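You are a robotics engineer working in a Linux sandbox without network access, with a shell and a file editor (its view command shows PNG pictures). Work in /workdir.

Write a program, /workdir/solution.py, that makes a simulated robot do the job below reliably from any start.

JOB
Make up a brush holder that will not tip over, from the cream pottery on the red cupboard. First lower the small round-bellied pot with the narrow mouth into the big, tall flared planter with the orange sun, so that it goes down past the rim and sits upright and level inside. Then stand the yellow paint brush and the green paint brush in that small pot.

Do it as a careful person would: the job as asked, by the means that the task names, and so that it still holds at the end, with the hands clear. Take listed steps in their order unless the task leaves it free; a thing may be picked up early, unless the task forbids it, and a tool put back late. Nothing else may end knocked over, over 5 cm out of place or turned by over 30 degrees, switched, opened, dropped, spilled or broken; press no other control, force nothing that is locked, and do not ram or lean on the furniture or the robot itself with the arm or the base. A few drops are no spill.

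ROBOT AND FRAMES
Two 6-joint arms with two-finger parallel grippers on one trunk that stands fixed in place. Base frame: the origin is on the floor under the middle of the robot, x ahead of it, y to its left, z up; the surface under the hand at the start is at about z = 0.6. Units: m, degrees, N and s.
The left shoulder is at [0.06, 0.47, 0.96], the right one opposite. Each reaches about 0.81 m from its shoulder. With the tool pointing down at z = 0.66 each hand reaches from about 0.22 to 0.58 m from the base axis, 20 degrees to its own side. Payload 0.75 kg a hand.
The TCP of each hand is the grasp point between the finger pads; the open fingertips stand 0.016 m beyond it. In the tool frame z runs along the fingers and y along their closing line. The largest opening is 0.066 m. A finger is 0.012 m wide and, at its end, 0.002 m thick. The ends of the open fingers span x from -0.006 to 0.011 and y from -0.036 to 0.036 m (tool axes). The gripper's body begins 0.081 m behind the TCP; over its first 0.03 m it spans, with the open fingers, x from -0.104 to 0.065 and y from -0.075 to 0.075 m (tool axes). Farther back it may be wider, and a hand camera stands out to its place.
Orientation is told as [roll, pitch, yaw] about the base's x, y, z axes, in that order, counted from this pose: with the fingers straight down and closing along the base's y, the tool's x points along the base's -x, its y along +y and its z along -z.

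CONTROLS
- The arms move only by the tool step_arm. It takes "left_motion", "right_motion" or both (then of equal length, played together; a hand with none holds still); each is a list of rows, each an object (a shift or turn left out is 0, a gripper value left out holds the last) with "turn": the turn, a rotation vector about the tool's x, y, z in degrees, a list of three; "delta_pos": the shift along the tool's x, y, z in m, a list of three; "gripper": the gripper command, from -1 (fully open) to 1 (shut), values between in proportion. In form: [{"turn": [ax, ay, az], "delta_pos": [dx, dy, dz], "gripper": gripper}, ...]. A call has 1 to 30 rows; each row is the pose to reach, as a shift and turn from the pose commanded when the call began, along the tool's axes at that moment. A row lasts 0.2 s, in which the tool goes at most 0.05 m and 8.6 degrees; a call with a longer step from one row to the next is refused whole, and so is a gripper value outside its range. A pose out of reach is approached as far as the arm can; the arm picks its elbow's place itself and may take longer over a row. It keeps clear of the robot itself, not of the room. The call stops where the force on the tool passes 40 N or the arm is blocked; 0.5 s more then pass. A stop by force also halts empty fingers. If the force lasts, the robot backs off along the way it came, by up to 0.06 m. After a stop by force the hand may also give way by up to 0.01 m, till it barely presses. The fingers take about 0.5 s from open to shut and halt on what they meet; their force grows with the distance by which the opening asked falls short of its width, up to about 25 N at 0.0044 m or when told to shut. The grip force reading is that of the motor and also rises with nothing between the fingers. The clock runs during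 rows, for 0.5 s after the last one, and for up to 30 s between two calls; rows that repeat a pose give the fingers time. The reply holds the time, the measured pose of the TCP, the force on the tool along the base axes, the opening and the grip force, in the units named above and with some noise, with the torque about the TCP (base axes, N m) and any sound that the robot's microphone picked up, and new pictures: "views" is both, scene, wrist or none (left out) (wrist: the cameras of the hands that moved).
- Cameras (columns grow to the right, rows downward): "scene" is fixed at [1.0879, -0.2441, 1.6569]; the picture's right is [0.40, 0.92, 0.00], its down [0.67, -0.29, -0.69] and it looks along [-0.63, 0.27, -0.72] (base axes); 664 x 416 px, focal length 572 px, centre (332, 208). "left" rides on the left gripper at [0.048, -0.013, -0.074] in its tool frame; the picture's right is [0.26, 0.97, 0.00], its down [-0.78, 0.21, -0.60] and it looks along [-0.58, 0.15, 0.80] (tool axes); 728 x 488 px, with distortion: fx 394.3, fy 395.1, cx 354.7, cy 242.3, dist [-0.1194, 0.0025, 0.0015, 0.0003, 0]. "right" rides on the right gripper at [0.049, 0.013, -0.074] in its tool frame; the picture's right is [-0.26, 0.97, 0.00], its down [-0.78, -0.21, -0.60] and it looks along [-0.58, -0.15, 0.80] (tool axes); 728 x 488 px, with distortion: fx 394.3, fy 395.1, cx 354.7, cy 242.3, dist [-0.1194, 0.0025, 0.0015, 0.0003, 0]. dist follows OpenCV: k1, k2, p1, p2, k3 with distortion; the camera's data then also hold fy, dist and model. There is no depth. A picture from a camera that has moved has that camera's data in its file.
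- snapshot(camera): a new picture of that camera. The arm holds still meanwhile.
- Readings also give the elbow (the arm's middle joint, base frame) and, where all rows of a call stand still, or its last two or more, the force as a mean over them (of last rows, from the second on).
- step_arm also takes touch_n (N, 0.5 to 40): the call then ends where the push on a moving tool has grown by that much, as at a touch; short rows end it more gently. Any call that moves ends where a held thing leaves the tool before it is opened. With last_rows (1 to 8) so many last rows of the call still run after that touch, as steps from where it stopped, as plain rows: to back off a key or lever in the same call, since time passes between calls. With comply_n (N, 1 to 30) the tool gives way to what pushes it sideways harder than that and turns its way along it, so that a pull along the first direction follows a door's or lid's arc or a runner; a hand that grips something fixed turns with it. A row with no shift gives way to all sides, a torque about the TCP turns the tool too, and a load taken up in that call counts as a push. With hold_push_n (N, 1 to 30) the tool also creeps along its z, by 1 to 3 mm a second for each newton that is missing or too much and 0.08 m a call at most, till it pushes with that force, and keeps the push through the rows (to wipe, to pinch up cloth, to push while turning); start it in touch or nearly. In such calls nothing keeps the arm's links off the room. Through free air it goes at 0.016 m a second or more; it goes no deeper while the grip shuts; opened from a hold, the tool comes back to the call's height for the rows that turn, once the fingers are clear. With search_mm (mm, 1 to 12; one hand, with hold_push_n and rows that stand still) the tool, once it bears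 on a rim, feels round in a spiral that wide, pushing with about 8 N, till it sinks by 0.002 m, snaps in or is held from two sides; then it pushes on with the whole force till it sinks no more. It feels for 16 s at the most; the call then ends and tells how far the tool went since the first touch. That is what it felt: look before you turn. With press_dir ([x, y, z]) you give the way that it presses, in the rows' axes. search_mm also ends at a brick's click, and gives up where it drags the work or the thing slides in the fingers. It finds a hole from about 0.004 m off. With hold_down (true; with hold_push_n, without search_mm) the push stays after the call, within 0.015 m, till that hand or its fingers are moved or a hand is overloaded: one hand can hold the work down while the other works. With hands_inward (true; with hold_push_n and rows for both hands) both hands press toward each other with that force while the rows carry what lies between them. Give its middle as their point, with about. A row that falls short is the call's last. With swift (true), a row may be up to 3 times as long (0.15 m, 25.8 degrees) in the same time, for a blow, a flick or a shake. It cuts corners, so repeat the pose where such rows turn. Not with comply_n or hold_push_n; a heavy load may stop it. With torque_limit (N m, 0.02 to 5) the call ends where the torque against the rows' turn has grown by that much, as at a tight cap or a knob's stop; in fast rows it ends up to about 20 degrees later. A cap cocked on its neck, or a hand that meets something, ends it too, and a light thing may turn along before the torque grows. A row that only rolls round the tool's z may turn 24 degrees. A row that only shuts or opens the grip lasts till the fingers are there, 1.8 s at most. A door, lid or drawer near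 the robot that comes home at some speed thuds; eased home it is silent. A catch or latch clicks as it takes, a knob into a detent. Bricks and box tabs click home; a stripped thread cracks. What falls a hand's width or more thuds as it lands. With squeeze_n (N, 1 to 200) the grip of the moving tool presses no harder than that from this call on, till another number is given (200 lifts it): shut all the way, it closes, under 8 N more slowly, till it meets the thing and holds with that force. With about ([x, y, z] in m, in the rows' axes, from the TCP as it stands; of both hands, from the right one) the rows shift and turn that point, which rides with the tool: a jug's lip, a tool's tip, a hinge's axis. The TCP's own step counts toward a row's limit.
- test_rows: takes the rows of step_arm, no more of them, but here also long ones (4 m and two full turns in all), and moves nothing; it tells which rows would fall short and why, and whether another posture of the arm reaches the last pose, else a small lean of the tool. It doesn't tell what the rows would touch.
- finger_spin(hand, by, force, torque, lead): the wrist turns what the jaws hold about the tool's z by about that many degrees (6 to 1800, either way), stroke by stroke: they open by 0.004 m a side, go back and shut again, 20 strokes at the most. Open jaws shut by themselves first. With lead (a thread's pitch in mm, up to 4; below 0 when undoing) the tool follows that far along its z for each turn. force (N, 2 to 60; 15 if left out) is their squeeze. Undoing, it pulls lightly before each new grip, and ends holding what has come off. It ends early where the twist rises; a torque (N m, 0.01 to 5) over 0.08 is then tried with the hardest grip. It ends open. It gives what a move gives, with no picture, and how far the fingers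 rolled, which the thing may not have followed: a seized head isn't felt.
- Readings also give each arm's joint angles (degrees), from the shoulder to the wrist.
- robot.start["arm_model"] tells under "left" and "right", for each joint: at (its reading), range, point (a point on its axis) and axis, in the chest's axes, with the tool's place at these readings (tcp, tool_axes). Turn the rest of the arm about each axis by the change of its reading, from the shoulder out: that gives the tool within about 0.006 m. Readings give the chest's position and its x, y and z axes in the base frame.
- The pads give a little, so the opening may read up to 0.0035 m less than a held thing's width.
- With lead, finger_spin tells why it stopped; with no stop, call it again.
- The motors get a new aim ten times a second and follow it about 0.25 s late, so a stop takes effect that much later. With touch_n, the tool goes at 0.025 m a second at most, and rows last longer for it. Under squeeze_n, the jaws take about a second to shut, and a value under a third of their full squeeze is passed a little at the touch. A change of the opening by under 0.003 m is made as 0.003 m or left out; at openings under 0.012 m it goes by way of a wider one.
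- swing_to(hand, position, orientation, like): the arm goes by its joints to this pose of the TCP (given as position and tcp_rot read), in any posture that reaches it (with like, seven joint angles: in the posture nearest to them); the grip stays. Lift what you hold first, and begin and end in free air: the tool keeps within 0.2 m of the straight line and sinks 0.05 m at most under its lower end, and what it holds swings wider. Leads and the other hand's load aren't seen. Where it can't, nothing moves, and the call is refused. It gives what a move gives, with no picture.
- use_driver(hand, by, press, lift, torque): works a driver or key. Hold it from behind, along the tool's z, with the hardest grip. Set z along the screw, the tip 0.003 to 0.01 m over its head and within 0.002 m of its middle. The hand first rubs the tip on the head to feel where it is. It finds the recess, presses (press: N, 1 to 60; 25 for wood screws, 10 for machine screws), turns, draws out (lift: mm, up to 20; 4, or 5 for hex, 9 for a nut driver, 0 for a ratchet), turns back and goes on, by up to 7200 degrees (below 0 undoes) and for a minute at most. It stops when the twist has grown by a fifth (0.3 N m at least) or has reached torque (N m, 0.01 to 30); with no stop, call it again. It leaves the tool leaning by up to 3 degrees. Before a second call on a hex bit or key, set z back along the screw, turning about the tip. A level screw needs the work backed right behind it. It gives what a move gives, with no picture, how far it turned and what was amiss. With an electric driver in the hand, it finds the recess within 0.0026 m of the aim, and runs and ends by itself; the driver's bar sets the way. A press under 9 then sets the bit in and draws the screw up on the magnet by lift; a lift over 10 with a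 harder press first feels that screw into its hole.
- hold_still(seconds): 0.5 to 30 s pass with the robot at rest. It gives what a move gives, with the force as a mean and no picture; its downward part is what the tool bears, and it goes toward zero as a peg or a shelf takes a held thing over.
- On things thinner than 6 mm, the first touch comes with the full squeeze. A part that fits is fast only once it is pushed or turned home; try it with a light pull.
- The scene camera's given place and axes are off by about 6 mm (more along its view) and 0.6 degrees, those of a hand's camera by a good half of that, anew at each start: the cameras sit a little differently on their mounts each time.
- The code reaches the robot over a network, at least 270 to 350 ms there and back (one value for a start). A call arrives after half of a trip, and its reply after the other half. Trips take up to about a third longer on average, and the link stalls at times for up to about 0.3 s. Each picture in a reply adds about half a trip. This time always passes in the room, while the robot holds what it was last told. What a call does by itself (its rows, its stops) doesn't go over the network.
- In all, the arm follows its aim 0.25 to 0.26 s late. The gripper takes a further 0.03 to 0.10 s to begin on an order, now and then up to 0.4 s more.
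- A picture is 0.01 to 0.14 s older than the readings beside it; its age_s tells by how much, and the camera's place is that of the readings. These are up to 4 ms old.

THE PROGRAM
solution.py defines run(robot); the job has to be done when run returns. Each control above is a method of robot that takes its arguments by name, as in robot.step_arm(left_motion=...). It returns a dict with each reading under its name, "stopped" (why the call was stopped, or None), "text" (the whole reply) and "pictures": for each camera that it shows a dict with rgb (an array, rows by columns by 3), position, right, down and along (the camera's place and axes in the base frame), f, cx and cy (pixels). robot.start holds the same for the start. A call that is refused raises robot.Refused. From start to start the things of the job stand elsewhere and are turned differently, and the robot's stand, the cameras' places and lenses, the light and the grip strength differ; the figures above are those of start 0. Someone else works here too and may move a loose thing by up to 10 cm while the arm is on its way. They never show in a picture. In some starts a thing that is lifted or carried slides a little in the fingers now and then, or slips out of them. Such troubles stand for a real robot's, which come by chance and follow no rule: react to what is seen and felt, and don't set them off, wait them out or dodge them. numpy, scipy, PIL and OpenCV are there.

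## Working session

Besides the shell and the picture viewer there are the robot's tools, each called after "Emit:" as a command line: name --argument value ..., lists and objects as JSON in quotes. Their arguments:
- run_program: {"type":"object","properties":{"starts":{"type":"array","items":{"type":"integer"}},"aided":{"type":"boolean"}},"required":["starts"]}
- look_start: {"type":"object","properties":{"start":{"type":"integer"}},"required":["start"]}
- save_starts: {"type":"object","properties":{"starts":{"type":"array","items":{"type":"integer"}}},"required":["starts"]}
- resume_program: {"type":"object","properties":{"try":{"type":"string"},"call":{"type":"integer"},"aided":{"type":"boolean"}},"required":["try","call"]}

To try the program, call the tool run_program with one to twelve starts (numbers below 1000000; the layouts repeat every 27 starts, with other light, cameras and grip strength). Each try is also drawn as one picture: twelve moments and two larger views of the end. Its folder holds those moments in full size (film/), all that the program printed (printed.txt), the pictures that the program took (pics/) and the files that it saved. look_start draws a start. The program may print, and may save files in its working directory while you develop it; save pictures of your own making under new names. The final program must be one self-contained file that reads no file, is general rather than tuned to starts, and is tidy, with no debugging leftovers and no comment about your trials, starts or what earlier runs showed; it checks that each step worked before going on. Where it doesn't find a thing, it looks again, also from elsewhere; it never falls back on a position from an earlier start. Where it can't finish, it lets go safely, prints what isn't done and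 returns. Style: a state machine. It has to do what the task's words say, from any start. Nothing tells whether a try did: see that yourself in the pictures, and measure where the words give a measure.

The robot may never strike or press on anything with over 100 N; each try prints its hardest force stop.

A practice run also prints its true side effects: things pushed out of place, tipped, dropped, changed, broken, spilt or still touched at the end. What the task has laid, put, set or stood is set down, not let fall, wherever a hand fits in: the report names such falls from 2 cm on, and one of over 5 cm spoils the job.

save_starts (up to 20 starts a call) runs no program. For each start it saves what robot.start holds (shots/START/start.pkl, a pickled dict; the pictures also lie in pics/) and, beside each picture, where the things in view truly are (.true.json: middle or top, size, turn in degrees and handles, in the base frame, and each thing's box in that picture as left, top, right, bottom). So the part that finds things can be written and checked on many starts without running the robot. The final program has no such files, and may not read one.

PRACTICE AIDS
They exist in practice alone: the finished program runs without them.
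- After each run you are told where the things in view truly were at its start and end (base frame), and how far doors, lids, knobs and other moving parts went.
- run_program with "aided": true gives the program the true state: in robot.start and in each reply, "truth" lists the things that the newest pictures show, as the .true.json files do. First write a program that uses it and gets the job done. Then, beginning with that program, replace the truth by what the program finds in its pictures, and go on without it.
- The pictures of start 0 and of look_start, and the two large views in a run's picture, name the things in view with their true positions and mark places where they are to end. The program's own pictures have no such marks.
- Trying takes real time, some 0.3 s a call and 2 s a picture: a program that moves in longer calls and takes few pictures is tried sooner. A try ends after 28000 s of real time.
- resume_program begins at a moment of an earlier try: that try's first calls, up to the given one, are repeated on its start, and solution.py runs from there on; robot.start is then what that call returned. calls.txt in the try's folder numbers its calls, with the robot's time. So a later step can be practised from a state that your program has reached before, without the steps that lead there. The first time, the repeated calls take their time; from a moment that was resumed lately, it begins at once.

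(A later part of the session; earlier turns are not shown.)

View /workdir/t.png

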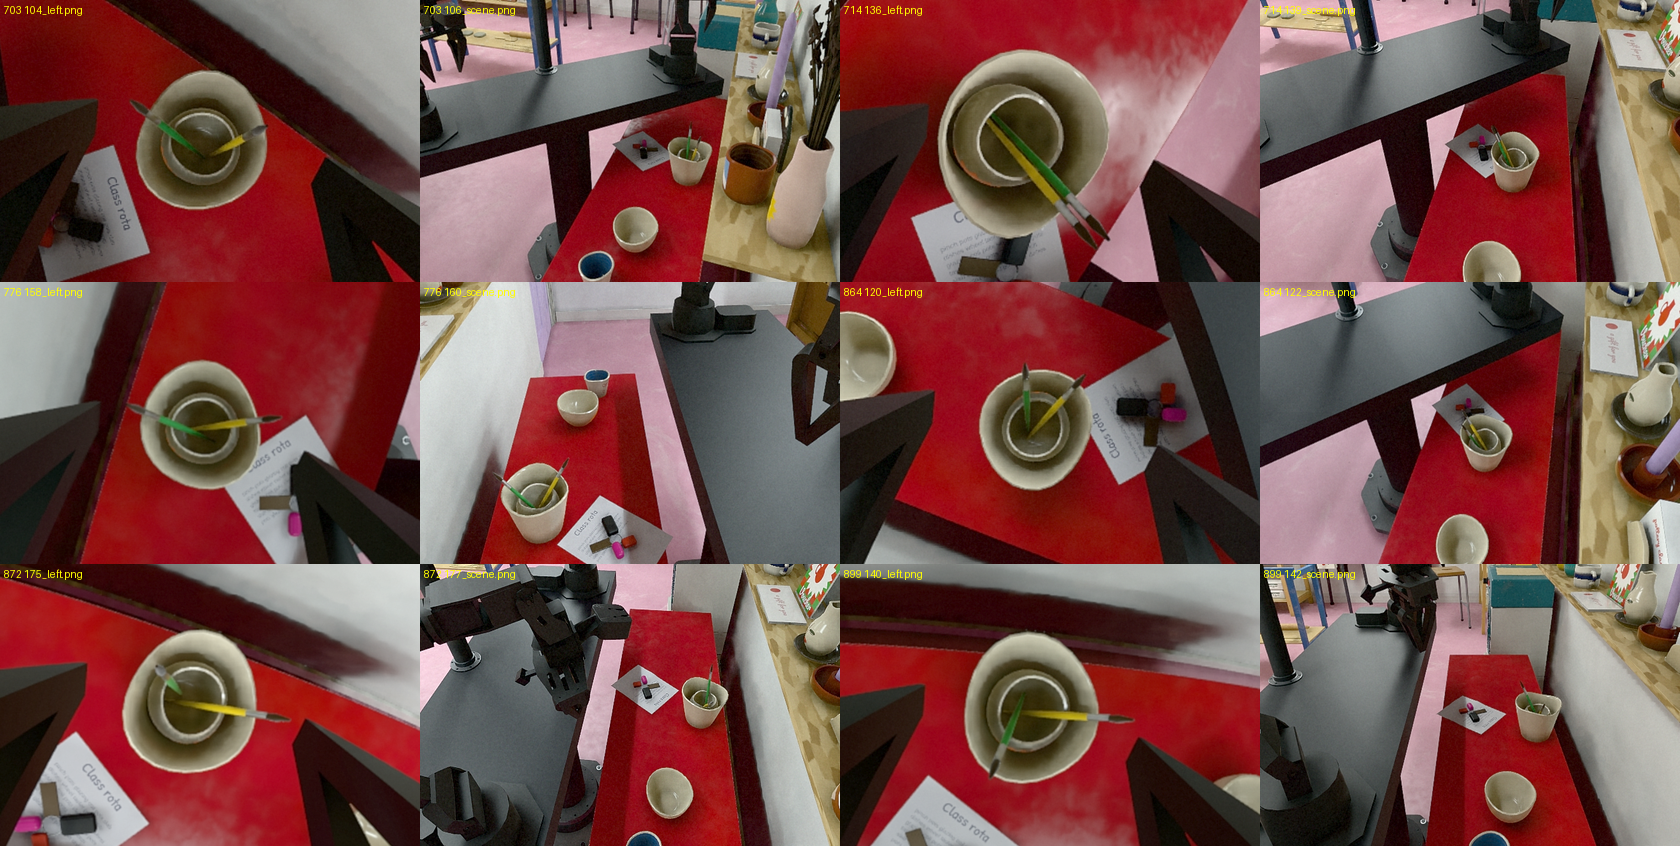

